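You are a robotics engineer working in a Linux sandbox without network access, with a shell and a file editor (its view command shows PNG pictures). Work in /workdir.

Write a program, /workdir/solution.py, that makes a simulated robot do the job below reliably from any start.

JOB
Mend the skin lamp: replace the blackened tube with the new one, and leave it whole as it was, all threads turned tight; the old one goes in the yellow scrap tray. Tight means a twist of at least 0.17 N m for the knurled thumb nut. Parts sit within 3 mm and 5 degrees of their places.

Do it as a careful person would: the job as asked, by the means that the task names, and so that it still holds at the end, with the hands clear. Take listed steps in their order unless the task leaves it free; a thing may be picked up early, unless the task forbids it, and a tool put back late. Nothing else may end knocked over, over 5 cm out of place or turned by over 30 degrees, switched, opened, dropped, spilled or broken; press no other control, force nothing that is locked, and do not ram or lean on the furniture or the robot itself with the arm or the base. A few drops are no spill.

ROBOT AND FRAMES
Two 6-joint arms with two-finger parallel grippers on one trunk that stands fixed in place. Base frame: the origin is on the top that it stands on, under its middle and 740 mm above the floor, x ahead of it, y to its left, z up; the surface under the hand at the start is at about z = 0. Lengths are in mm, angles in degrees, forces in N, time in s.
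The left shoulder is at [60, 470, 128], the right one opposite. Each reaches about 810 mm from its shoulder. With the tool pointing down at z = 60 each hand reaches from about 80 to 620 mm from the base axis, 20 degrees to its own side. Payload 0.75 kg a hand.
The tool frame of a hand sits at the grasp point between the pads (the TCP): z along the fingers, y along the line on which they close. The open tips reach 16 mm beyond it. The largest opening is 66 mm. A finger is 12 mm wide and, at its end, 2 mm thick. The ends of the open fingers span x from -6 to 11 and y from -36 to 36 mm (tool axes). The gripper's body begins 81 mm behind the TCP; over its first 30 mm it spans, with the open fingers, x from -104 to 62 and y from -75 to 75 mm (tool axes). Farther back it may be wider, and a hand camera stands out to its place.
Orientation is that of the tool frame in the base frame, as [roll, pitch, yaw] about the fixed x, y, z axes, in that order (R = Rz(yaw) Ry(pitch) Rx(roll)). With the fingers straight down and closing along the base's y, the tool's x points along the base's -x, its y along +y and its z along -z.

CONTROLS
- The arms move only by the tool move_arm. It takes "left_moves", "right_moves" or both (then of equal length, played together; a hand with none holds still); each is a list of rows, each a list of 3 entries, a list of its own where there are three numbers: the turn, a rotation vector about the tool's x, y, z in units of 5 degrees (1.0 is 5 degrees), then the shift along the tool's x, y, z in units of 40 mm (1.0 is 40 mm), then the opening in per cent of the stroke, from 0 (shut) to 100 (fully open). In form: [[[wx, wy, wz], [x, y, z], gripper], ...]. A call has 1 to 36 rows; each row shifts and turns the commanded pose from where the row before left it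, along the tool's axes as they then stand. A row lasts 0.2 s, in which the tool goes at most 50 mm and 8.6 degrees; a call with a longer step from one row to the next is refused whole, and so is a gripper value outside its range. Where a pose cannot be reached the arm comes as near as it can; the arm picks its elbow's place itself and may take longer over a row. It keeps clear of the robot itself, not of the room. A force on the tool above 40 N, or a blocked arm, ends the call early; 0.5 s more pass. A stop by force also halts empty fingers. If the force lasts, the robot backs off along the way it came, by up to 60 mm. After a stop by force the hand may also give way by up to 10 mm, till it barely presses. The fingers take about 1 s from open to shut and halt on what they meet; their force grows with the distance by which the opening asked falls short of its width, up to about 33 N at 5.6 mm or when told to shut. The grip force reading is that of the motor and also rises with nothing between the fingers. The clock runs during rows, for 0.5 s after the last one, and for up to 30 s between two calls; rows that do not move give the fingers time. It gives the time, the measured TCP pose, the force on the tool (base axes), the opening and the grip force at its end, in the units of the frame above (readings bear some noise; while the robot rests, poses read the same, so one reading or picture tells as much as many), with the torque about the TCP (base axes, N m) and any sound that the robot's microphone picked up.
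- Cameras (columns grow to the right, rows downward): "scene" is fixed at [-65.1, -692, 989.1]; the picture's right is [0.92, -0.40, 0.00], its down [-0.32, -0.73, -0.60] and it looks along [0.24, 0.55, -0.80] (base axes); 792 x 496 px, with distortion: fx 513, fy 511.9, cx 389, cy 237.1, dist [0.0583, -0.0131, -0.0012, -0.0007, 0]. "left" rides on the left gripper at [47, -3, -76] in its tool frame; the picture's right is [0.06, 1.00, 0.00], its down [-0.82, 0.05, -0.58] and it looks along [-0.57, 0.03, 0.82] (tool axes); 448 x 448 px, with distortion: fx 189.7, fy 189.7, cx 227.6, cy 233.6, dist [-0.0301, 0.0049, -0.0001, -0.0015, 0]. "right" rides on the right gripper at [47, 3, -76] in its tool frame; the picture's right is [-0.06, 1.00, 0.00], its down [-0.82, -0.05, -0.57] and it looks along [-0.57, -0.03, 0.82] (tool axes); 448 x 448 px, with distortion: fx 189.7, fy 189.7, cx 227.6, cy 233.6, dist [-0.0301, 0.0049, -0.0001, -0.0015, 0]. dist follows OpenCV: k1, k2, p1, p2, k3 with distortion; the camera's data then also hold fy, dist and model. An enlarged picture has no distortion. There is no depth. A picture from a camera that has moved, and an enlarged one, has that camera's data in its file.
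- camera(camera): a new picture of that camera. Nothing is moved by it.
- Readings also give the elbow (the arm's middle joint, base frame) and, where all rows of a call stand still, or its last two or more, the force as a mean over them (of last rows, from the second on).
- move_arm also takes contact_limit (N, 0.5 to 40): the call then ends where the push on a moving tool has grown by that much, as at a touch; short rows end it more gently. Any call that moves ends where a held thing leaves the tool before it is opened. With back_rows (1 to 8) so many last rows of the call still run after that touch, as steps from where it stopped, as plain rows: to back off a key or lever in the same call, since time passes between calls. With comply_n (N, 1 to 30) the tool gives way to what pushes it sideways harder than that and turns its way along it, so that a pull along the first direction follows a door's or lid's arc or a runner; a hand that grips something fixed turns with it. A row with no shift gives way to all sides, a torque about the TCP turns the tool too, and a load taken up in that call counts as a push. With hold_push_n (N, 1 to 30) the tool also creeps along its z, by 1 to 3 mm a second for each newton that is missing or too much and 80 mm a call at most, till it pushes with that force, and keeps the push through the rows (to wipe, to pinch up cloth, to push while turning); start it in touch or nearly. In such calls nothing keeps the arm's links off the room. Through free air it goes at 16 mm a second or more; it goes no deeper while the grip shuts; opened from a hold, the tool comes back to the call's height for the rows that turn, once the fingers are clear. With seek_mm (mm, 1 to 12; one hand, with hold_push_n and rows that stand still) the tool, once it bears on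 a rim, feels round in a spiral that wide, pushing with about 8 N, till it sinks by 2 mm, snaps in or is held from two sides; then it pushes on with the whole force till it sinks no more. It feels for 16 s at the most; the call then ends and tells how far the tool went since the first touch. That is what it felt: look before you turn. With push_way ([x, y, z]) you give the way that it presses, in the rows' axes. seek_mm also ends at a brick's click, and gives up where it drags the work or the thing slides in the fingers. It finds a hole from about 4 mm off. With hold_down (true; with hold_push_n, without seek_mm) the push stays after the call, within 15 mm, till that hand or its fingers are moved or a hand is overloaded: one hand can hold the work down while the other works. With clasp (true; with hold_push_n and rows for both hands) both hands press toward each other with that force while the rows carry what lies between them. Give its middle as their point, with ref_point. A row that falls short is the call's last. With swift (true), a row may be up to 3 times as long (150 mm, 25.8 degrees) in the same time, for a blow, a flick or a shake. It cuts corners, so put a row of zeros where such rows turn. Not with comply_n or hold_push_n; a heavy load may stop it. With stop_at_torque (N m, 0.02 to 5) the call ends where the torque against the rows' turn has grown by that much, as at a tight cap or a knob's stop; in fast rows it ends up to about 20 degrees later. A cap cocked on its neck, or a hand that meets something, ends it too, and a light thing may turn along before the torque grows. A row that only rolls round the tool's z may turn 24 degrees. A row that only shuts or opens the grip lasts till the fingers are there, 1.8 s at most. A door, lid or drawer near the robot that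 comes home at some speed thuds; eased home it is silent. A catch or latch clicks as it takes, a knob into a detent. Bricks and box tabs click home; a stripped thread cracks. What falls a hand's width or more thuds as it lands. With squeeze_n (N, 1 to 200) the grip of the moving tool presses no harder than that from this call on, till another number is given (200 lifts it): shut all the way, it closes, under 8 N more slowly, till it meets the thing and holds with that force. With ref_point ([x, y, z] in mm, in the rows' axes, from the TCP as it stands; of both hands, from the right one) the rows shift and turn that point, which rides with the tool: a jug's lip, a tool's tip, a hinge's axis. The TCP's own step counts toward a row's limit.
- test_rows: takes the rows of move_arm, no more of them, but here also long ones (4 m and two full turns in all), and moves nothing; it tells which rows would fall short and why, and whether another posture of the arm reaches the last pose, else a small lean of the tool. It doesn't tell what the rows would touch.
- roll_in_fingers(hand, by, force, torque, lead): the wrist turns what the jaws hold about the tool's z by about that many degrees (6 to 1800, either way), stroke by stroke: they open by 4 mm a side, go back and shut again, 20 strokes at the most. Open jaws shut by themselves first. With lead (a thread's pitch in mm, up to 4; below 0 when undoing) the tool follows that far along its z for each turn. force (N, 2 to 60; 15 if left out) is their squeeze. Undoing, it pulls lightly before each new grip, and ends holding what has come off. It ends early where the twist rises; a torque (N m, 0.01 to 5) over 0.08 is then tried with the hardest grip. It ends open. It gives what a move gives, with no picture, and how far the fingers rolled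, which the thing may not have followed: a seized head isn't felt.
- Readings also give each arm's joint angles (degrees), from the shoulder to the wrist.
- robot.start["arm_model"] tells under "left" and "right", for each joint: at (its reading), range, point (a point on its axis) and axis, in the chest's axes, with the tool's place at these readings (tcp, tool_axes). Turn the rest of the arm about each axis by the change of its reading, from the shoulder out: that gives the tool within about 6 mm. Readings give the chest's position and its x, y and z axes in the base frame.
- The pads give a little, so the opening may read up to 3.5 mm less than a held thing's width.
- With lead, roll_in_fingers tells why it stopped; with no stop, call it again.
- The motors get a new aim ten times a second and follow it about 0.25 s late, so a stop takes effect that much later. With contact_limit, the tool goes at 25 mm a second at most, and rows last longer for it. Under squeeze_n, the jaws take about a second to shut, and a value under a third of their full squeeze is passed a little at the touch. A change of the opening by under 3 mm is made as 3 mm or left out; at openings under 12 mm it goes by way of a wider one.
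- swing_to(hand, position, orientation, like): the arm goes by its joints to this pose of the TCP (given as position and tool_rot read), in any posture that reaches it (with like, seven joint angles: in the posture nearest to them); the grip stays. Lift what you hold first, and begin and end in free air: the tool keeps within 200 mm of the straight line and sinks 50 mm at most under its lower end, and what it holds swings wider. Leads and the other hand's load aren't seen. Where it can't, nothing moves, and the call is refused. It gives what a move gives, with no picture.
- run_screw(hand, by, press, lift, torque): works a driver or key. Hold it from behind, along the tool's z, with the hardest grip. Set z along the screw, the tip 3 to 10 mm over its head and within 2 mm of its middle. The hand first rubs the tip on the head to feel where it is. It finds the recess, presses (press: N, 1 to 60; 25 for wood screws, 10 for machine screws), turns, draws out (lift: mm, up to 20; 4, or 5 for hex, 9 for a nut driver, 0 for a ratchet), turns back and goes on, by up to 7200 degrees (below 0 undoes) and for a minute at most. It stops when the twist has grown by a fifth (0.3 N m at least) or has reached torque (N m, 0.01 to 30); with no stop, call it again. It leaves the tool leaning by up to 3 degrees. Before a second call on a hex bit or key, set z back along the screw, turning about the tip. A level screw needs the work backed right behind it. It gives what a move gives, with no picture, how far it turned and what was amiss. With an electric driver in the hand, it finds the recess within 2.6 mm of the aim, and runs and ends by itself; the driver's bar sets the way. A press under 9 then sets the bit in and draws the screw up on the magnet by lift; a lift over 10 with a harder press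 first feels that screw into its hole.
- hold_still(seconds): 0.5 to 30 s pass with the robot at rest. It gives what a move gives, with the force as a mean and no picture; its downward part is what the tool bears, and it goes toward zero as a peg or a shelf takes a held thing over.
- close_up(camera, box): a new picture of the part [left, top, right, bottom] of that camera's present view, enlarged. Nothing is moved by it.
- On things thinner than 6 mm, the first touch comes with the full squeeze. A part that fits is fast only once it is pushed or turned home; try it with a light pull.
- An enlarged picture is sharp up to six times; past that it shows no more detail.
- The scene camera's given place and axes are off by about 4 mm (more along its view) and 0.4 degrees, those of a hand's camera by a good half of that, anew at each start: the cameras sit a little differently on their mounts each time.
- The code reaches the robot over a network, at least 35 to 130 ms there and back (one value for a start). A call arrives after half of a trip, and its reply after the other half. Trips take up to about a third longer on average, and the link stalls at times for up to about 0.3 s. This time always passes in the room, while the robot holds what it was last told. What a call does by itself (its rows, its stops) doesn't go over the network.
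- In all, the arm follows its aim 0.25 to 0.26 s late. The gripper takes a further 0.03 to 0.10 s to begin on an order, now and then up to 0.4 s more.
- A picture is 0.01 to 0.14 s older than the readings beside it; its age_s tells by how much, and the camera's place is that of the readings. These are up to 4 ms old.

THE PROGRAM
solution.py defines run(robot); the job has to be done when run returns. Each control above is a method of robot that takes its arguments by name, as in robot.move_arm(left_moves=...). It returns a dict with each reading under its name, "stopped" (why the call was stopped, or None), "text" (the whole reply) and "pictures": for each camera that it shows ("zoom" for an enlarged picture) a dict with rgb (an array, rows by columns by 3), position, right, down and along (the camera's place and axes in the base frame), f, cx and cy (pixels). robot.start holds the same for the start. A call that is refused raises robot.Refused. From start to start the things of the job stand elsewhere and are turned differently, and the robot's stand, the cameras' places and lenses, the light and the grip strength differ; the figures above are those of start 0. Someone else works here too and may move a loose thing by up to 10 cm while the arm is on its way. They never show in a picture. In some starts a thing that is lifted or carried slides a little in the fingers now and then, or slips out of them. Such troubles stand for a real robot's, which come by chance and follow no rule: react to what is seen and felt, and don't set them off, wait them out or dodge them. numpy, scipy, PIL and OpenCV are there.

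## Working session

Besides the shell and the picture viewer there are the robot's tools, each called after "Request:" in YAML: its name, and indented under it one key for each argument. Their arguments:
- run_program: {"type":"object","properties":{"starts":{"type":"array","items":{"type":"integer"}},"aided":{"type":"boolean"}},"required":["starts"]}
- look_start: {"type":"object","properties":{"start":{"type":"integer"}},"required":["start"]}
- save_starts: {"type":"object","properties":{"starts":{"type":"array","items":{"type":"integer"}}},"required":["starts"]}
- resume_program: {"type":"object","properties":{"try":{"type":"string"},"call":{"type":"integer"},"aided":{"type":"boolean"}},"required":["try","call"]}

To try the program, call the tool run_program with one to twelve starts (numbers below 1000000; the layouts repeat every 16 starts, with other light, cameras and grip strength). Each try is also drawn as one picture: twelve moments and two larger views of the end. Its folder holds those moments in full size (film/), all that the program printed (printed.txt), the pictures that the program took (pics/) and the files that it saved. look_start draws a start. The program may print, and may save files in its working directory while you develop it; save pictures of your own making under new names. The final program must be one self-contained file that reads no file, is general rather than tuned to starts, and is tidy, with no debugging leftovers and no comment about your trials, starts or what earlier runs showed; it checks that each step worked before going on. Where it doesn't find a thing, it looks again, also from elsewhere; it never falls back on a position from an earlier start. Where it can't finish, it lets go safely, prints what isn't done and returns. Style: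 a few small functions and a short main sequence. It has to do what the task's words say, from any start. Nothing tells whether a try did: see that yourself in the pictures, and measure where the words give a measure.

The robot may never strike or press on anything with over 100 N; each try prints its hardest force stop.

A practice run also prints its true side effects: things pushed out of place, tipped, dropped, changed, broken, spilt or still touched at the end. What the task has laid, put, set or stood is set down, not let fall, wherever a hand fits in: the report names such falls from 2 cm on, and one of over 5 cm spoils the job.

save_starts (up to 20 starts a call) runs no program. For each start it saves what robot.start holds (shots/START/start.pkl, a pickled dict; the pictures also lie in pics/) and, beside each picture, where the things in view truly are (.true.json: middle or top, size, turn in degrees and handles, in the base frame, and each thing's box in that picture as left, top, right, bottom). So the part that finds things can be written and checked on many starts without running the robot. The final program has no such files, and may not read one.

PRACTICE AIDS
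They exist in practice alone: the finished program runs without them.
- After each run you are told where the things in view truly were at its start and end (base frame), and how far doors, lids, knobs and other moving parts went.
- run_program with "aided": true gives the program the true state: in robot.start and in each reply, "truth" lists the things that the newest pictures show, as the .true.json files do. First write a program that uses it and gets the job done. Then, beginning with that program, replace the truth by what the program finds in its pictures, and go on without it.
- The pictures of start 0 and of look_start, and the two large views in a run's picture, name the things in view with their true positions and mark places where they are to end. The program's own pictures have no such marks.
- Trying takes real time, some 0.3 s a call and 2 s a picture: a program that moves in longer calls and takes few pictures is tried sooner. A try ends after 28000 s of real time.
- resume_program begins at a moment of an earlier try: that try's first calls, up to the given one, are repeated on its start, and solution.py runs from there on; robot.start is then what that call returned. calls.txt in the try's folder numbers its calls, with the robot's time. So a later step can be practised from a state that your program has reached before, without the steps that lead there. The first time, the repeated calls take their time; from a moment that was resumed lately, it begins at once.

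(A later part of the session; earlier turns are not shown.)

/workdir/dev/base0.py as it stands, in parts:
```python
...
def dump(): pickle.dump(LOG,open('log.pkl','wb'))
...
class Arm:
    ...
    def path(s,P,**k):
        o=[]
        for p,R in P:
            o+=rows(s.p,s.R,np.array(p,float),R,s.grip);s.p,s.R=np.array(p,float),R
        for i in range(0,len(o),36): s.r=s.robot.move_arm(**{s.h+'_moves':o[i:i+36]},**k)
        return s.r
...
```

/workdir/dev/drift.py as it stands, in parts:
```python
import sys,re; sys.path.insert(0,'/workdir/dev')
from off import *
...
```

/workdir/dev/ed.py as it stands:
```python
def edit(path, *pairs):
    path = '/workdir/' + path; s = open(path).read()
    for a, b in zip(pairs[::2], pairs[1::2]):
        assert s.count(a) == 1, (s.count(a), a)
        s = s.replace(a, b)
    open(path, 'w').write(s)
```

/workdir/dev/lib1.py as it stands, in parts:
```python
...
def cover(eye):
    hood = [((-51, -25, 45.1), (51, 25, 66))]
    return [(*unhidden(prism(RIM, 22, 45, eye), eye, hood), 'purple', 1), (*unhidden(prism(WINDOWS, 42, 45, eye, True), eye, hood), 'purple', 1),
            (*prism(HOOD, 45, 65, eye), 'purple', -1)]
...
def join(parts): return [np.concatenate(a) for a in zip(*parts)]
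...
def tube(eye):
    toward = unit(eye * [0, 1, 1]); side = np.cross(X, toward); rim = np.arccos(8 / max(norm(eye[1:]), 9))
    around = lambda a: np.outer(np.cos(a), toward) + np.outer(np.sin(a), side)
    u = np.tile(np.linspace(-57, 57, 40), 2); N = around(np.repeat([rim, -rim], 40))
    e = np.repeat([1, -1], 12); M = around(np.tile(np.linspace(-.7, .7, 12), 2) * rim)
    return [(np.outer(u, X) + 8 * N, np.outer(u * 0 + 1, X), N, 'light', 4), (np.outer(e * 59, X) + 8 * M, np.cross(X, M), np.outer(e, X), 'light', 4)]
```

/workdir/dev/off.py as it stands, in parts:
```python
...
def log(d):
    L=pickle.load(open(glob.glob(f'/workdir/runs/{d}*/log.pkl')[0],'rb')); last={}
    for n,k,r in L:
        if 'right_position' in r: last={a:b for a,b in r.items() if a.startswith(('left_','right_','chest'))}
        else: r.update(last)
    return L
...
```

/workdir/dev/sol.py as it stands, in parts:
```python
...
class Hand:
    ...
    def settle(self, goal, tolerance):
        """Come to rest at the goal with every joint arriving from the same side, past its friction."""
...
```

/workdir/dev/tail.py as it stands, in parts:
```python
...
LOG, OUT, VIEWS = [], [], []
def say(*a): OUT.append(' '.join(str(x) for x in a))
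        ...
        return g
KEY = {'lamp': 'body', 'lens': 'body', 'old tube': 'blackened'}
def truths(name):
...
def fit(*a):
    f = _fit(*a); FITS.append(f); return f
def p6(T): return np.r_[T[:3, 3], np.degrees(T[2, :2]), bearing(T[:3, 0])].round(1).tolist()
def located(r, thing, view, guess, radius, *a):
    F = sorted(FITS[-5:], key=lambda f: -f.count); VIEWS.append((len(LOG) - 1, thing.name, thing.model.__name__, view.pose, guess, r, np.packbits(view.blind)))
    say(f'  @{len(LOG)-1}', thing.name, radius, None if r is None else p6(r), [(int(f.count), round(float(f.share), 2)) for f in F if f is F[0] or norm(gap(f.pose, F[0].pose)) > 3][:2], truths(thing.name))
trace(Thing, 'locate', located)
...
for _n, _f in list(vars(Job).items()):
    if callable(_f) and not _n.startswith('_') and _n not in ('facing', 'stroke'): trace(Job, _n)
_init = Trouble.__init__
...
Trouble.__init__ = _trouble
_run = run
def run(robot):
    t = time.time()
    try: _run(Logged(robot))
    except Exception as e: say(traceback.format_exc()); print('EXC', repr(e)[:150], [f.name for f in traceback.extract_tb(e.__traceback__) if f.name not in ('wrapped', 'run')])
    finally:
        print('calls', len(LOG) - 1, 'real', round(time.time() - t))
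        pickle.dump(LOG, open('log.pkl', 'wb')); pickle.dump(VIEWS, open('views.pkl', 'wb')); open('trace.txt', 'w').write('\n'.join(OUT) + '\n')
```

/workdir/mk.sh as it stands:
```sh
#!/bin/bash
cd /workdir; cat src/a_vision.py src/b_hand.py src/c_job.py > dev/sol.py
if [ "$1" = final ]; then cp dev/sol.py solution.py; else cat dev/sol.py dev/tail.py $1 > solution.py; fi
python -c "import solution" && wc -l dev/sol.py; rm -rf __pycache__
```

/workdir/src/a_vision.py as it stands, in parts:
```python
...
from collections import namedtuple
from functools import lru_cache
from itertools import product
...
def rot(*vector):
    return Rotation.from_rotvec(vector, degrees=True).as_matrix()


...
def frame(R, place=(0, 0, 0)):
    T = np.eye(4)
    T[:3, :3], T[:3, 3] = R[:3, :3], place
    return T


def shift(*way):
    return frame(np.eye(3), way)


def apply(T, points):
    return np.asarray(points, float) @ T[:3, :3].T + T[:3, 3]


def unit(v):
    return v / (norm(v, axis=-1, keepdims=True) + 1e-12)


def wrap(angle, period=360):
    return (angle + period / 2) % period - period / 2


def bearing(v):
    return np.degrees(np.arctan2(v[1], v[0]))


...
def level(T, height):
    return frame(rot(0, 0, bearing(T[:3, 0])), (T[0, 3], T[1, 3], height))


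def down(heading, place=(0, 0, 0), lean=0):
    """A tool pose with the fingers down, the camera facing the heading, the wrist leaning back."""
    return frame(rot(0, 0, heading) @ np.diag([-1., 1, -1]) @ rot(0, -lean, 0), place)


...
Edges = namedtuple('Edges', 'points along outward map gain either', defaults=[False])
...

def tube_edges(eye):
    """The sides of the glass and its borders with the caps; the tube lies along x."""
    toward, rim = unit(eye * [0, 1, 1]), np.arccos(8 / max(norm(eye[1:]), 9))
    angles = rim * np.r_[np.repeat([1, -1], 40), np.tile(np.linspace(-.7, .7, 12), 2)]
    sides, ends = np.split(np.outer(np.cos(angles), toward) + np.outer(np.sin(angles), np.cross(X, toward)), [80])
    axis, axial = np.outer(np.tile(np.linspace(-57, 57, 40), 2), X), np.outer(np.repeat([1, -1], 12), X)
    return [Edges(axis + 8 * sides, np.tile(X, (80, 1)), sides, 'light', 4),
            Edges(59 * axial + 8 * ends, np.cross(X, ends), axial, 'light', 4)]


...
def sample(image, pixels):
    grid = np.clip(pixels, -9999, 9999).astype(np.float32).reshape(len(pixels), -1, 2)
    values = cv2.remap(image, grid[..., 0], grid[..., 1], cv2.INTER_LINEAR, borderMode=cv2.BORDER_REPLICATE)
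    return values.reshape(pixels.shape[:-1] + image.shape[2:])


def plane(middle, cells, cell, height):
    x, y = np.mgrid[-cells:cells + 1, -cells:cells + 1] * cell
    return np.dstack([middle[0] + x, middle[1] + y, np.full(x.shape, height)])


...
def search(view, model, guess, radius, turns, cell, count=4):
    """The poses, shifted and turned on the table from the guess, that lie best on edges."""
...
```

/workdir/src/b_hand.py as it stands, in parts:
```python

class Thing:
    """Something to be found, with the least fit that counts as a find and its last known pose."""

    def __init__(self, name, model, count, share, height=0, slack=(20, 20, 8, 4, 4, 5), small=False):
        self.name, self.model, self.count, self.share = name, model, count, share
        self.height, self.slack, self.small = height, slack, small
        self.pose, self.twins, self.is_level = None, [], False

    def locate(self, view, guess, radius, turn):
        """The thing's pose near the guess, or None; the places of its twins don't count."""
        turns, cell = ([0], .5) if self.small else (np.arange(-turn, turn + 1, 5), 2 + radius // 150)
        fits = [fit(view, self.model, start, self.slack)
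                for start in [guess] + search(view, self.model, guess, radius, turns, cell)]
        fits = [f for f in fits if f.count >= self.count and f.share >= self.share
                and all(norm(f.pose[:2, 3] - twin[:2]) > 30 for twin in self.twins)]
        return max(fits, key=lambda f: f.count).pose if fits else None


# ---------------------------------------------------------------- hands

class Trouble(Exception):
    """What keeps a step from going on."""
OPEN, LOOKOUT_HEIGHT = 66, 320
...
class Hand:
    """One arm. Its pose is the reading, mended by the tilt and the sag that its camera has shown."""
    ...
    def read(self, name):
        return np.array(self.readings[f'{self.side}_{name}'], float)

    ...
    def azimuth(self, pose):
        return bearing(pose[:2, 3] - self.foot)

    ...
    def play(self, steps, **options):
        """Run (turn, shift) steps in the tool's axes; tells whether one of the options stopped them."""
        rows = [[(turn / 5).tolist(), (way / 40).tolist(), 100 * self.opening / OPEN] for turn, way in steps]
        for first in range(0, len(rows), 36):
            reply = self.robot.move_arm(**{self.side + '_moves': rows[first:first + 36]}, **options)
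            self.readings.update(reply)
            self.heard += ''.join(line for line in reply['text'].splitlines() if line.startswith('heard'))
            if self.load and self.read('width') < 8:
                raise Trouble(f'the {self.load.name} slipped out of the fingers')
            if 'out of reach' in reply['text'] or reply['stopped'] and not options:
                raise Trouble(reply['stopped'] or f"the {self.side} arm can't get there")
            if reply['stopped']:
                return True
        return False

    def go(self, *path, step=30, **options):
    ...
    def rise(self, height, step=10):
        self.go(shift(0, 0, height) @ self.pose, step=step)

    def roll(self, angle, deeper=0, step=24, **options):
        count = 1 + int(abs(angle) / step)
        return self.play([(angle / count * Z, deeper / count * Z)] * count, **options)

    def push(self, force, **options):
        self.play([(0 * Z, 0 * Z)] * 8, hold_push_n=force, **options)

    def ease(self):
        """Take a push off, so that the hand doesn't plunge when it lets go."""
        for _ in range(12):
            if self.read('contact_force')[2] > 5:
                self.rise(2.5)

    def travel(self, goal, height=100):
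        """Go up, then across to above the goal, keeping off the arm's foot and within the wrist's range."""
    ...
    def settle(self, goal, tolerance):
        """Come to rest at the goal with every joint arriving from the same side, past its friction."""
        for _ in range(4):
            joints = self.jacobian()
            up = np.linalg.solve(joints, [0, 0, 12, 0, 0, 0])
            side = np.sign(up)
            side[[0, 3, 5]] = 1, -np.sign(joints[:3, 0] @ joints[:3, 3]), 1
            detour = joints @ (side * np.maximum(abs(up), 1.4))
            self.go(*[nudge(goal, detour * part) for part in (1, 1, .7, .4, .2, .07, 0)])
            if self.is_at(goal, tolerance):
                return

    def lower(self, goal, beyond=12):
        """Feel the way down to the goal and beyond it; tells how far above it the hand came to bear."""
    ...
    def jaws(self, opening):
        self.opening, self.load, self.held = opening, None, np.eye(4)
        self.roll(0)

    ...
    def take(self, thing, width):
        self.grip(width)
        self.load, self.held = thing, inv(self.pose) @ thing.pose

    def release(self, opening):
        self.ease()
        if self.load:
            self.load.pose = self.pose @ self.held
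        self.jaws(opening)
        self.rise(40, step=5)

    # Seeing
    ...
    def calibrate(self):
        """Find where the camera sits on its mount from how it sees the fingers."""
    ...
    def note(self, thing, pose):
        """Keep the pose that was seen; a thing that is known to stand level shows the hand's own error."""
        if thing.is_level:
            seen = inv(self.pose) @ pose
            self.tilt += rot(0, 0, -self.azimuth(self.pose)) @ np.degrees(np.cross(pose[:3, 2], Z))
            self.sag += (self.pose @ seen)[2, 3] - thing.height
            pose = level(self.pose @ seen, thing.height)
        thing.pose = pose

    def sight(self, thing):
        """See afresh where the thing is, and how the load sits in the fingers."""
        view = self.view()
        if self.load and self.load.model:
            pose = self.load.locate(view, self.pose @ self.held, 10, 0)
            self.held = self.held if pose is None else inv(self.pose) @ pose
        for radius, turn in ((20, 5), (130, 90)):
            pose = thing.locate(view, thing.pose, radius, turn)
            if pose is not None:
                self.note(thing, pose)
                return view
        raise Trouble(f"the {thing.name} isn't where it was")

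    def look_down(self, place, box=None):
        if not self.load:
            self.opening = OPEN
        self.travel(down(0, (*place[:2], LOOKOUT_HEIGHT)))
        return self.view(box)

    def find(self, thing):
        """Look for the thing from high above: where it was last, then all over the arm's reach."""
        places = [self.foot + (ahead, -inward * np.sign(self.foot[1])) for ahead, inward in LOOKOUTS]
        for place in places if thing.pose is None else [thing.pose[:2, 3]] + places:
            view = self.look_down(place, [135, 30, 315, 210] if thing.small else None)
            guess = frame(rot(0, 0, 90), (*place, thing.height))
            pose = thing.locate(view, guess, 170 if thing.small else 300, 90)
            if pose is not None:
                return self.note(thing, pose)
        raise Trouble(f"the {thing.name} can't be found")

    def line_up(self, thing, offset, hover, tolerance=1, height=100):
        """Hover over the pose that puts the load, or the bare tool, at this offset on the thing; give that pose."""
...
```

View /workdir/v/a.png

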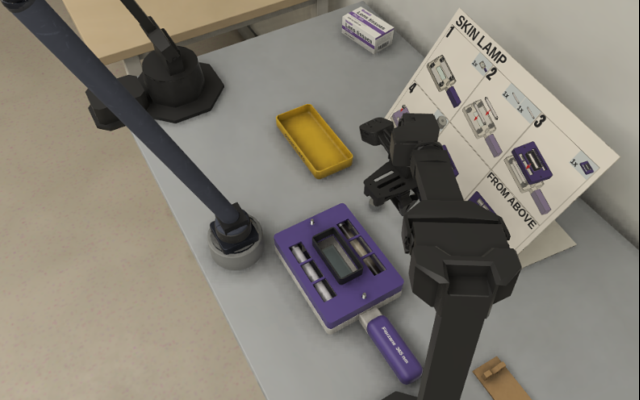

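```bash
cd /workdir && cp -r src dev/src_v1 && python - <<'E'
import sys; sys.path.insert(0,'dev')
from ed import edit
edit('src/a_vision.py',
'''def tube_edges(eye):
    """The sides of the glass and its borders with the caps; the tube lies along x."""
    toward, rim = unit(eye * [0, 1, 1]), np.arccos(8 / max(norm(eye[1:]), 9))
    angles = rim * np.r_[np.repeat([1, -1], 40), np.tile(np.linspace(-.7, .7, 12), 2)]
    sides, ends = np.split(np.outer(np.cos(angles), toward) + np.outer(np.sin(angles), np.cross(X, toward)), [80])
    axis, axial = np.outer(np.tile(np.linspace(-57, 57, 40), 2), X), np.outer(np.repeat([1, -1], 12), X)
    return [Edges(axis + 8 * sides, np.tile(X, (80, 1)), sides, 'light', 4),
            Edges(59 * axial + 8 * ends, np.cross(X, ends), axial, 'light', 4)]
''',
'''def cylinder(radius, half_length, count, eye):
    """The sides and the ends of a cylinder that lies along x."""
    toward, rim = unit(eye * [0, 1, 1]), np.arccos(radius / max(norm(eye[1:]), radius + 1))
    angles = rim * np.r_[np.repeat([1, -1], count), np.tile(np.linspace(-.7, .7, 12), 2)]
    outward = np.outer(np.cos(angles), toward) + np.outer(np.sin(angles), np.cross(X, toward))
    sides, ends, axial = outward[:-24], outward[-24:], np.outer(np.repeat([1, -1], 12), X)
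    axis = np.outer(np.tile(np.linspace(2 - half_length, half_length - 2, count), 2), X)
    return [(axis + radius * sides, np.tile(X, (2 * count, 1)), sides),
            (half_length * axial + radius * ends, np.cross(X, ends), axial)]


def tube_edges(eye):
    return [Edges(*part, 'light', 4) for part in cylinder(8, 59, 40, eye)]


def old_tube_edges(eye):
    return [Edges(*part, 'light', 4, True) for part in cylinder(8, 59, 40, eye)]


def fallen_nut_edges(eye):
    return [Edges(*part, 'light', 4, True) for part in cylinder(12, 8, 8, eye)]
''')
s=open('src/b_hand.py').read()
a=s.index('class Thing'); b=s.index('# ---------------------------------------------------------------- hands')
s=s[:a]+'''class Thing:
    """Something to be found: the least fit that counts as a find, the heights it may lie at, its last known pose."""

    def __init__(self, name, model, count, share, heights=(0,), slack=(20, 20, 8, 4, 4, 5), turn_step=5, small=False):
        self.name, self.model, self.count, self.share = name, model, count, share
        self.heights, self.slack, self.turn_step, self.small = heights, slack, turn_step, small
        self.pose, self.twins, self.is_level, self.is_lost = None, [], False, True

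    def locate(self, view, guess, radius, turn):
        """The best fit near the guess, or None; the places of the thing's twins don't count."""
        turns = self.turn_step * np.arange(-(turn // self.turn_step), turn // self.turn_step + 1)
        starts = search(view, self.model, guess, radius, turns, .5 if self.small else 2 + radius // 150)
        fits = [fit(view, self.model, start, self.slack) for start in [guess] + starts]
        fits = [f for f in fits if f.count >= self.count and f.share >= self.share
                and all((abs(apply(inv(f.pose), twin))[:2] > (40, 14)).any() for twin in self.twins)]
        return max(fits, key=lambda f: f.count, default=None)


'''+s[b:]
open('src/b_hand.py','w').write(s)
edit('src/b_hand.py',
'''            if self.load and self.read('width') < 8:
                raise Trouble(f'the {self.load.name} slipped out of the fingers')
''','''            if self.load and self.read('width') < 8:
                thing, self.load = self.load, None
                thing.pose, thing.is_lost = self.pose @ self.held, True
                raise Trouble(f'the {thing.name} slipped out of the fingers')
''',
'''        for _ in range(4):
            before = self.pose[2, 3]
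            self.go(shift(0, 0, -beyond) @ goal, step=2.5, contact_limit=6)
            short = self.pose[2, 3] - goal[2, 3]
            if short < 2 or before - self.pose[2, 3] < 1:
                break
        return short
''','''        shorts = [np.inf, self.pose[2, 3] - goal[2, 3]]
        for _ in range(8):
            self.go(shift(0, 0, -beyond) @ goal, step=2.5, contact_limit=6)
            shorts.append(self.pose[2, 3] - goal[2, 3])
            if shorts[-1] < 2 or shorts[-3] - shorts[-1] < 1:
                break
        return shorts[-1]
''',
'''            self.sag += (self.pose @ seen)[2, 3] - thing.height
            pose = level(self.pose @ seen, thing.height)
        thing.pose = pose
''','''            self.sag += (self.pose @ seen)[2, 3]
            pose = level(self.pose @ seen, 0)
        thing.pose, thing.is_lost = pose, False
''',
'''        if self.load and self.load.model:
            pose = self.load.locate(view, self.pose @ self.held, 10, 0)
            self.held = self.held if pose is None else inv(self.pose) @ pose
        for radius, turn in ((20, 5), (130, 90)):
            pose = thing.locate(view, thing.pose, radius, turn)
            if pose is not None:
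                self.note(thing, pose)
                return view
        raise''','''        if self.load and (found := self.load.locate(view, self.pose @ self.held, 10, 0)):
            self.held = inv(self.pose) @ found.pose
        for radius, turn in ((20, 5), (130, 90)):
            if found := thing.locate(view, thing.pose, radius, turn):
                self.note(thing, found.pose)
                return view
        thing.is_lost = True
        raise''',
'''    def find(self, thing):
        """Look for the thing from high above: where it was last, then all over the arm's reach."""
''','''    def find(self, thing, *other_shapes):
        """Look from high above where the thing was last, then all over the arm's reach; give the shape that is seen."""
''',
'''            guess = frame(rot(0, 0, 90), (*place, thing.height))
            pose = thing.locate(view, guess, 170 if thing.small else 300, 90)
            if pose is not None:
                return self.note(thing, pose)
''','''            fits = [(shape.locate(view, frame(rot(0, 0, 90), (*place, height)), 170 if thing.small else 300, 90), shape)
                    for shape in (thing, *other_shapes) for height in shape.heights]
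            found, shape = max(fits, key=lambda pair: pair[0].share if pair[0] else 0)
            if found:
                self.note(shape, found.pose)
                return shape
''',
'''        if not self.load:
            self.jaws(OPEN)
        for tries''','''        if thing.is_lost:
            self.find(thing)
        if not self.load:
            self.jaws(OPEN)
        for tries''')
open('src/b_hand.py','a').write('''
    def reach(self, thing, offset, hover, opening, beyond=0, **options):
        """Bring the empty fingers down to this offset on the thing."""
        goal = self.line_up(thing, offset, hover, **options)
        self.jaws(opening)
        if self.lower(goal, beyond) > 4.5:
            raise Trouble(f'something is in the way of the fingers at the {thing.name}')

    def set_down(self, pose, height=100):
        goal = pose @ inv(self.held)
        self.travel(goal, height)
        self.go(shift(0, 0, 30) @ goal, step=15)
        self.lower(goal)
        self.release()

    def back_off(self):
        if self.pose[2, 3] < 130:
            self.rise(40, step=5) if self.load else self.release()

    def stand_back(self):
        self.travel(down(0, (*self.foot + (240, 0), LOOKOUT_HEIGHT)))
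''')
edit('src/b_hand.py',
'''    def release(self, opening):
''','''    def release(self):
''',
'''        self.jaws(opening)
        self.rise(40, step=5)
''','''        self.jaws(min(max(self.opening, 1.2 * float(self.read('width')) + 7), OPEN))
        self.rise(40, step=5)
''')
E
cat > src/c_job.py <<'E'


# ---------------------------------------------------------------- the job

STUDS, SEATS = (87, -87), (50, -50)  # along and across the lamp
NUT_WIDTH, TUBE_WIDTH, HOOD_WIDTH = 24, 16, 48
PAD = 3  # the middle of the fingertips, along the tool's x
STROKE, THREAD = 270, 2170  # degrees
FIRM_TWIST, LEAST_TWIST = .36, .28  # N m as read, with the wrist's friction in them
COVER_CARRY, TRIES = 135, 6


def free_spot(hand, wish, half_size):
    """The middle of the bare patch of table that lies nearest to the wish."""
    view, cell = hand.look_down(wish), 3
    points = plane(wish, 110, cell, 0)
    pixels = view.pixels(points)
    shown = sample(view.blind, pixels) == 0
    light, warm = (cv2.GaussianBlur(sample(view.maps[name], pixels), (0, 0), 1) for name in ('light', 'warm'))
    bare = shown & (np.hypot(*np.gradient(light)) < .06) & (abs(warm - np.median(warm[shown])) < .05)
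    patch = np.ones(2 * np.array(half_size) // cell + 1, np.uint8)
    reach = norm(points[..., :2] - hand.foot, axis=2)
    spots = points[(cv2.erode(bare.astype(np.uint8), patch, borderValue=0) > 0) & (reach > 220) & (reach < 540)]
    if not len(spots):
        raise Trouble('there is no bare patch of table')
    return frame(rot(0, 0, 90), spots[norm(spots[:, :2] - wish[:2], axis=1).argmin()])


def turn_toward(thing, heading):
    """Of the two like ends of a thing, take the one nearer to the heading as its front."""
    if abs(wrap(bearing(thing.pose[:3, 0]) - heading)) > 90:
        thing.pose = thing.pose @ frame(rot(0, 0, 180))


class Job:
    """The steps; each of them can be begun anew after a trouble."""

    def __init__(self, robot):
        readings = dict(robot.start)
        self.hands = self.left, self.right = Hand(robot, 'left', readings), Hand(robot, 'right', readings)
        self.troubles = Trouble, robot.Refused
        self.lamp = Thing('lamp', cover_edges, 60, .45)
        self.cover = Thing('cover', cover_edges, 60, .45, (-22, 0))
        self.tray = Thing('tray', tray_edges, 50, .6)
        self.new_tube = Thing('new tube', tube_edges, 50, .65, (10, 35))
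        self.old_tube = Thing('old tube', old_tube_edges, 50, .65, (10, 35))
        self.nuts = {stud: Thing('nut', nut_edges, 30, .35, (0, 45), (5, 5, 5, 1, 1, .1), 360, True) for stud in STUDS}
        self.lamp.is_level = self.tray.is_level = True
        self.on_stud, self.tries = set(STUDS), 0
        self.seat = self.spot = None

    def attempt(self, step, *args):
        for self.tries in range(TRIES):
            try:
                step(*args)
                return True
            except self.troubles as trouble:
                print(f'{step.__name__}: {trouble}')
            for hand in self.hands:
                with suppress(*self.troubles):
                    hand.back_off()
        return False

    def clear_hands(self):
        for hand in self.hands:
            if hand.load:
                hand.set_down(hand.load.pose, COVER_CARRY)
            hand.stand_back()

    def survey(self):
        hand, lamp = self.right, self.lamp
        for each in self.hands:
            each.stand_back()
            each.calibrate()
        hand.line_up(lamp, down(0, (-8 * self.tries, 0, 130)), 0, 10)
        view = hand.sight(lamp)
        ends = [[(along, seat + side, 34) for along in (-52, -46, -40) for side in (-4, 0, 4)] for seat in SEATS]
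        light = sample(view.maps['light'], view.pixels(apply(lamp.pose, ends))).mean(1)
        if np.ptp(light) < .25:
            raise Trouble('neither tube looks blackened')
        self.seat = SEATS[light.argmin()]

    # Nuts

    def facing(self, stud, way):
        """The heading on the lamp at which the camera sees the cover and the wrist can turn this way."""
        wrist = self.right.wrist(self.lamp.pose @ down(0, (stud, 0, 0)))
        return wrist + 150 * way if stud > 0 else 0

    def straddle_nut(self, stud, way, offset=(0, 0, 0)):
        """See that the nut is on its stud and bring the fingers down beside it; tells its height over the cover."""
        hand, lamp, nut = self.right, self.lamp, self.nuts[stud]
        grip = down(self.facing(stud, way), (stud, 0, 66)) @ shift(*offset)
        hand.line_up(lamp, grip, 24, 10)
        found = nut.locate(hand.sight(lamp), lamp.pose @ shift(stud, 0, 48), 3, 0)
        if not found or norm(apply(inv(lamp.pose), found.pose[:3, 3])[:2] - (stud, 0)) > 4:
            self.on_stud.discard(stud)
            nut.pose, nut.is_lost = lamp.pose @ shift(stud, 0, 48), True
            raise Trouble("the nut isn't on its stud")
        height = found.pose[2, 3] - 45
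        hand.reach(lamp, grip, 24, NUT_WIDTH + 10)
        return height

    def stroke(self, angle, **options):
        """Take a new grip on the nut and turn it, above 0 to tighten; tells how far it went."""
        hand, start = self.right, -np.sign(angle) * STROKE / 2
        hand.ease()
        hand.jaws(NUT_WIDTH + 10)
        hand.roll(start - hand.read('joint angles')[6], np.clip(hand.pose[2, 3] - 66, -2, 2))
        hand.grip(NUT_WIDTH)
        hand.roll(angle, angle / 360, **options)
        return hand.read('joint angles')[6] - start

    def undo_nut(self, stud):
        hand, lamp, nut = self.right, self.lamp, self.nuts[stud]
        self.straddle_nut(stud, -1)
        self.stroke(-30, step=5, hold_push_n=10)
        for _ in range(THREAD // STROKE + 1):
            self.stroke(-STROKE)
        nut.pose, nut.is_lost = frame(lamp.pose, apply(hand.pose, (0, 0, 16))), False
        hand.jaws(NUT_WIDTH + 10)
        hand.roll(hand.wrist(nut.pose @ down(self.facing(stud, -1))) - hand.read('joint angles')[6])
        hand.take(nut, NUT_WIDTH)
        gripped = hand.pose
        hand.rise(25, step=4)
        hand.sight(lamp)
        if (hand.pose @ hand.held)[2, 3] < 55:
            hand.lower(gripped)
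            hand.release()
            raise Trouble('the nut is still on its thread')
        self.on_stud.discard(stud)

    def pick_nut(self, stud):
        """Take up a loose nut; one that lies on its side is first tipped onto its face in the open."""
        hand, nut, other = self.right, self.nuts[stud], self.nuts[-stud]
        fallen = Thing('fallen nut', fallen_nut_edges, 25, .6, (12, 57), (5, 5, 2, .1, .1, 8), 15, True)
        twin = apply(self.lamp.pose, (-stud, 0, 45)) if -stud in self.on_stud else other.pose[:3, 3]
        nut.twins = fallen.twins = [twin]
        if nut.is_lost and hand.find(nut, fallen) is fallen:
            spot = free_spot(hand, hand.foot + (240, -310), (100, 125))
            turn_toward(fallen, 30)
            hand.reach(fallen, down(0, (PAD, 0, 6)), 32, NUT_WIDTH + 14)
            hand.take(fallen, NUT_WIDTH)
            nut.pose = spot
            hand.set_down(frame(rot(0, 0, hand.azimuth(spot)) @ rot(0, -52, 0), spot[:3, 3] + 14 * Z))
            hand.find(nut)
        nut.pose = frame(rot(0, 0, (90, 90, 0)[self.tries % 3]), nut.pose[:3, 3])
        hand.reach(nut, down(0, (0, 0, 16)), 28, NUT_WIDTH + 10, 12, tolerance=.8)
        hand.take(nut, NUT_WIDTH)

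    def take_off_nut(self, stud):
        hand, nut = self.right, self.nuts[stud]
        if not hand.load:
            self.spot = free_spot(hand, apply(self.lamp.pose, (1.75 * stud, -55, 0)), (36, 36))
            self.undo_nut(stud) if stud in self.on_stud else self.pick_nut(stud)
        hand.held[:3, :3] = down(0)[:3, :3]
        hand.set_down(self.spot, 90)
        hand.sight(nut)

    def put_on_nut(self, stud):
        hand = self.right
        if not hand.load:
            self.pick_nut(stud)
        goal = hand.line_up(self.lamp, frame(rot(0, 0, self.facing(stud, 1)), (stud, 0, 51)), 11, .6, 95)
        if hand.lower(goal) > 2.5:
            hand.push(8, seek_mm=3)
        if hand.pose[2, 3] - goal[2, 3] > 2.5:
            raise Trouble("the nut doesn't go onto its stud")
        hand.release()
        self.on_stud.add(stud)

    def run_down_nut(self, stud):
        if stud not in self.on_stud:
            self.put_on_nut(stud)
        self.straddle_nut(stud, 1)
        to_go = THREAD - 80 - self.stroke(STROKE, step=16, stop_at_torque=.15, hold_push_n=5)
        for _ in range(THREAD // STROKE + 2):
            if to_go > 15:
                to_go -= self.stroke(min(to_go, STROKE), step=16, stop_at_torque=.15)
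        self.right.release()

    def tighten_nut(self, stud):
        hand, twists = self.right, []
        if self.straddle_nut(stud, 1, (-PAD, 0, 2)) > 3.5:
            hand.release()
            self.take_off_nut(stud)
            self.run_down_nut(stud)
            raise Trouble("the nut hadn't taken its thread")
        hand.grip(NUT_WIDTH)
        while len(twists) < 36 and sum(twist > .2 for twist in twists) < 10 and sum(twists[-2:]) < 2 * FIRM_TWIST:
            hand.roll(4, ref_point=[PAD, 0, 0])
            twists.append(hand.read('moment')[2])
        hand.release()
        if sum(twists[-2:]) < 2 * FIRM_TWIST and np.mean(twists[-6:]) < LEAST_TWIST:
            raise Trouble("the nut isn't tight yet")

    # Cover

    def pick_cover(self):
        hand = self.right
        hand.reach(self.cover, down(0, (PAD, 0, 65)), 25, OPEN, height=COVER_CARRY)
        hand.take(self.cover, HOOD_WIDTH)
        hand.rise(60, step=4)

    def take_off_cover(self):
        hand = self.right
        if not hand.load:
            self.spot = free_spot(hand, hand.foot + (240, -310), (100, 125))
            if self.cover.pose is None:
                hand.note(self.cover, self.lamp.pose)
            self.pick_cover()
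        hand.set_down(self.spot @ shift(0, 0, -22), COVER_CARRY)
        hand.sight(self.cover)
        self.lamp.model = body_edges

    def put_on_cover(self):
        hand, lamp = self.right, self.lamp
        if hand.load:  # it hides the lamp
            self.take_off_cover()
            hand.find(lamp)
        self.pick_cover()
        lens = Thing('lens', lens_edges, 40, .3, slack=(8, 8, 1, .05, .05, 3))
        hand.note(lens, lamp.pose)
        goal = hand.line_up(lens, np.eye(4), 26, .6, COVER_CARRY)
        if hand.lower(goal) > 3:
            hand.push(10)
        if hand.pose[2, 3] - goal[2, 3] > 3:
            hand.push(10, seek_mm=4)
        if hand.pose[2, 3] - goal[2, 3] > 3:
            raise Trouble("the cover doesn't go over the studs")
        hand.release()
        hand.sight(self.cover)
        if abs(self.cover.pose[2, 3] - lens.pose[2, 3]) > 4:
            raise Trouble("the cover doesn't sit on the lamp")
        lamp.model, lamp.pose = cover_edges, level(self.cover.pose, 0)

    # Tubes

    def pick_tube(self, hand, tube):
        """Take up a loose tube near its middle, where no packing lies beside it."""
        tube.twins = [apply(self.lamp.pose, (0, -self.seat, 30))]
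        hand.find(tube)
        turn_toward(tube, hand.azimuth(tube.pose) / 2)
        hand.line_up(tube, down(0), 80, 5)
        view = hand.sight(tube)
        places, wish = np.arange(-32, 33, 4), (0, 0, 24, -24)[self.tries % 4]
        prints = [[(along + x, y, -4) for x in (-10, -5, 0, 5, 10) for y in (-22, -15, 15, 22)] for along in places]
        cardboard = (sample(view.maps['warm'], view.pixels(apply(tube.pose, prints))) > .15).mean(1)
        along = places[(cardboard + .003 * abs(places - wish)).argmin()]
        hand.reach(tube, down(0, (along + PAD, 0, 8)), 35, TUBE_WIDTH + 14, 3)
        hand.take(tube, TUBE_WIDTH)
        hand.rise(40, step=5)

    def pull_out_tube(self):
        """The right hand holds the lamp down while the left one pulls."""
        left, right, lamp = self.left, self.right, self.lamp
        if 'pop' in left.heard:
            return
        left.find(self.tray)
        grip = down(180, (40, self.seat, 30), 16) @ shift(-PAD, 0, -8)
        left.line_up(lamp, shift(70, 0, 90) @ grip, 0, 10)
        prop = down(-165, (-78, .42 * self.seat, 14), -7) @ shift(-PAD, 0, -16)
        right.reach(lamp, prop, 50, 0, 12, tolerance=1.5, height=130)
        left.reach(lamp, grip, 30, TUBE_WIDTH + 14)
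        for force in (10, 18, 22):
            right.push(force)
        left.note(self.old_tube, lamp.pose @ shift(0, self.seat, 30))
        left.take(self.old_tube, TUBE_WIDTH)
        gripped = left.pose
        for _ in range(20):
            left.rise(4, step=3)
            if 'pop' in left.heard:
                return
        left.lower(gripped)
        left.release()
        raise Trouble("the old tube doesn't come out")

    def scrap_tube(self):
        hand = self.left
        self.right.back_off()
        if not hand.load:
            self.right.stand_back()
            self.pick_tube(hand, self.old_tube)
        hand.rise(30)
        end = 0 if abs(hand.wrist(self.tray.pose @ inv(hand.held))) < 90 else 180
        goal = hand.line_up(self.tray, frame(rot(0, 0, end), 12 * Z), 60, 2)
        if hand.lower(goal) > 12:
            raise Trouble("the old tube doesn't reach the tray's floor")
        hand.release()

    def put_in_tube(self):
        hand = self.right
        if not hand.load:
            self.pick_tube(hand, self.new_tube)
        goal = hand.line_up(self.lamp, shift(0, self.seat, 30), 22, .7)
        hand.heard = ''
        if hand.lower(goal) < 4:
            for force in (12, 18, 24, 30):
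                if 'snap' not in hand.heard:
                    hand.push(force)
        if 'snap' not in hand.heard:
            raise Trouble("the new tube doesn't snap in")
        hand.release()

    def check_tube(self):
        self.right.line_up(self.lamp, down(0, (PAD, 0, 100)), 0, 5)


def plan(job):
    return [(job.survey,), *[(job.take_off_nut, stud) for stud in STUDS], (job.take_off_cover,),
            (job.pull_out_tube,), (job.scrap_tube,), (job.clear_hands,), (job.put_in_tube,), (job.check_tube,),
            (job.put_on_cover,), *[(step, stud) for stud in STUDS for step in (job.run_down_nut, job.tighten_nut)]]


def run(robot):
    job = Job(robot)
    steps = plan(job)
    while steps and job.attempt(*steps[0]):
        del steps[0]
    job.attempt(job.clear_hands)
    print('Not done: ' + ', '.join(step.__name__ for step, *_ in steps) if steps else 'The lamp is mended.')
E
python - <<'E'
import sys; sys.path.insert(0,'/workdir/dev')
from ed import edit
edit('src/a_vision.py','from functools','from contextlib import suppress\nfrom functools')
edit('dev/tail.py',
"None if r is None else p6(r),","None if r is None else p6(r.pose),",
"'old tube': 'blackened'}","'old tube': 'blackened', 'fallen nut': 'nut'}",
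"_n not in ('facing', 'stroke')","_n not in ('facing', 'stroke', 'attempt')",
"_run = run\n",'''STATES = []
_attempt = Job.attempt
def _snap(job):
    def th(t): return {k: (v.__name__ if k == 'model' else v) for k, v in vars(t).items()}
    things = dict(lamp=job.lamp, cover=job.cover, tray=job.tray, new_tube=job.new_tube, old_tube=job.old_tube, a=job.nuts[87], b=job.nuts[-87])
    return things, dict(things={k: th(t) for k, t in things.items()}, job={k: getattr(job, k) for k in ('on_stud', 'seat', 'spot')},
        hands=[{k: ([n for n, t in things.items() if t is h.load] if k == 'load' else getattr(h, k)) for k in ('tilt', 'sag', 'opening', 'eye', 'load', 'held', 'heard')} for h in job.hands])
def attempt(job, step, *a):
    STATES.append((len(LOG) - 1, step.__name__, a, pickle.dumps(_snap(job)[1]))); return _attempt(job, step, *a)
Job.attempt = attempt
def restore(robot, folder, call):
    now = robot.start; robot.start = dict(pickle.load(open(f'/workdir/runs/{folder}/log.pkl', 'rb'))[0][2])
    job = Job(robot); job.left.readings.update([r for n, k, r in pickle.load(open(f'/workdir/runs/{folder}/log.pkl', 'rb'))[:call + 1] if 'right_position' in r][-1])
    c, name, a, st = [s for s in pickle.load(open(f'/workdir/runs/{folder}/states.pkl', 'rb')) if s[0] <= call][-1]; st = pickle.loads(st); things = _snap(job)[0]
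    for k, t in things.items(): t.pose, t.is_lost = st['things'][k]['pose'], st['things'][k]['is_lost']
    job.lamp.model = globals()[st['things']['lamp']['model']]; vars(job).update(st['job'])
    for h, d in zip(job.hands, st['hands']): vars(h).update(d); h.load = things[d['load'][0]] if d['load'] else None
    steps = plan(job); i = [(s[0].__name__, s[1:]) for s in steps].index((name, a))
    return job, steps[i:]
_run = run
''',
"pickle.dump(LOG, open('log.pkl', 'wb'));","pickle.dump(STATES, open('states.pkl', 'wb')); pickle.dump(LOG, open('log.pkl', 'wb'));")
E
python --version; ./mk.sh; python - <<'E'
import sys; sys.path.insert(0,'/workdir/dev')
from off import *
print(log('021_start33')[0][2]['arm_model']['right']['range'])
E
```

```text
Python 3.13.15
897 dev/sol.py
[[-175.0, 175.0], [-104.0, 70.0], [0.0, 0.0], [2.0, 178.0], [-175.0, 175.0], [-105.0, 126.0], [-175.0, 175.0]]
```

```bash
cd /workdir && python - <<'E'
import sys; sys.path.insert(0,'/workdir/dev')
from ed import edit
edit('src/c_job.py',"        hand.held[:3, :3] = down(0)[:3, :3]\n","")
E
cat > dev/x2.py <<'E'
def true_of(name, near=None):
    T = [o for n, k, r in LOG[-1:] for o in r.get('truth', []) if name in o['name'] and 'centre' in o]
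    return min(T, key=lambda o: 0 if near is None else norm(np.array(o['centre'][:2]) - near[:2]))
def _run(robot):
    rng = np.random.default_rng(int(robot.start['pictures']['scene']['rgb'].sum()))
    job = Job(robot); hand = job.right; job.survey(); nut = job.nuts[87]
    job.spot = free_spot(hand, apply(job.lamp.pose, (150, -55, 0)), (36, 36)); say('spot', p6(job.spot))
    job.attempt(job.undo_nut, 87)
    for k in range(7):
        p = np.r_[rng.uniform(150, 210), rng.uniform(0, 30), 90]
        if hand.load:
            try: hand.travel(down(rng.uniform(-60, 0), p, rng.uniform(0, 30)), 90)
            except Trouble: pass
        hand.jaws(OPEN); hand.roll(0)
        hand.look_down(p, [135, 30, 315, 210]); o = true_of('nut', p); say('DROP', k, len(LOG) - 1, p, o)
        c = np.array(o['centre']) + (3, -7, 0)
        if c[0] > 270 or c[0] < 110: break
        hand.travel(down(60, c + 60 * Z)); hand.settle(down(60, c + 36 * Z), 2); hand.view(); say('NEAR', len(LOG) - 1)
        if o['centre'][2] % 45 > 10:
            for h in (0, -50):
                hand.travel(down(h, c + 60 * Z)); hand.view(); hand.settle(down(h, c + 36 * Z), 2); hand.view(); say('NEAR', len(LOG) - 1)
            break
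        hand.note(nut, frame(rot(0, 0, 90), c - 8 * Z)); job.pick_nut(87)
E
./mk.sh dev/x2.py
```

```text
896 dev/sol.py
```

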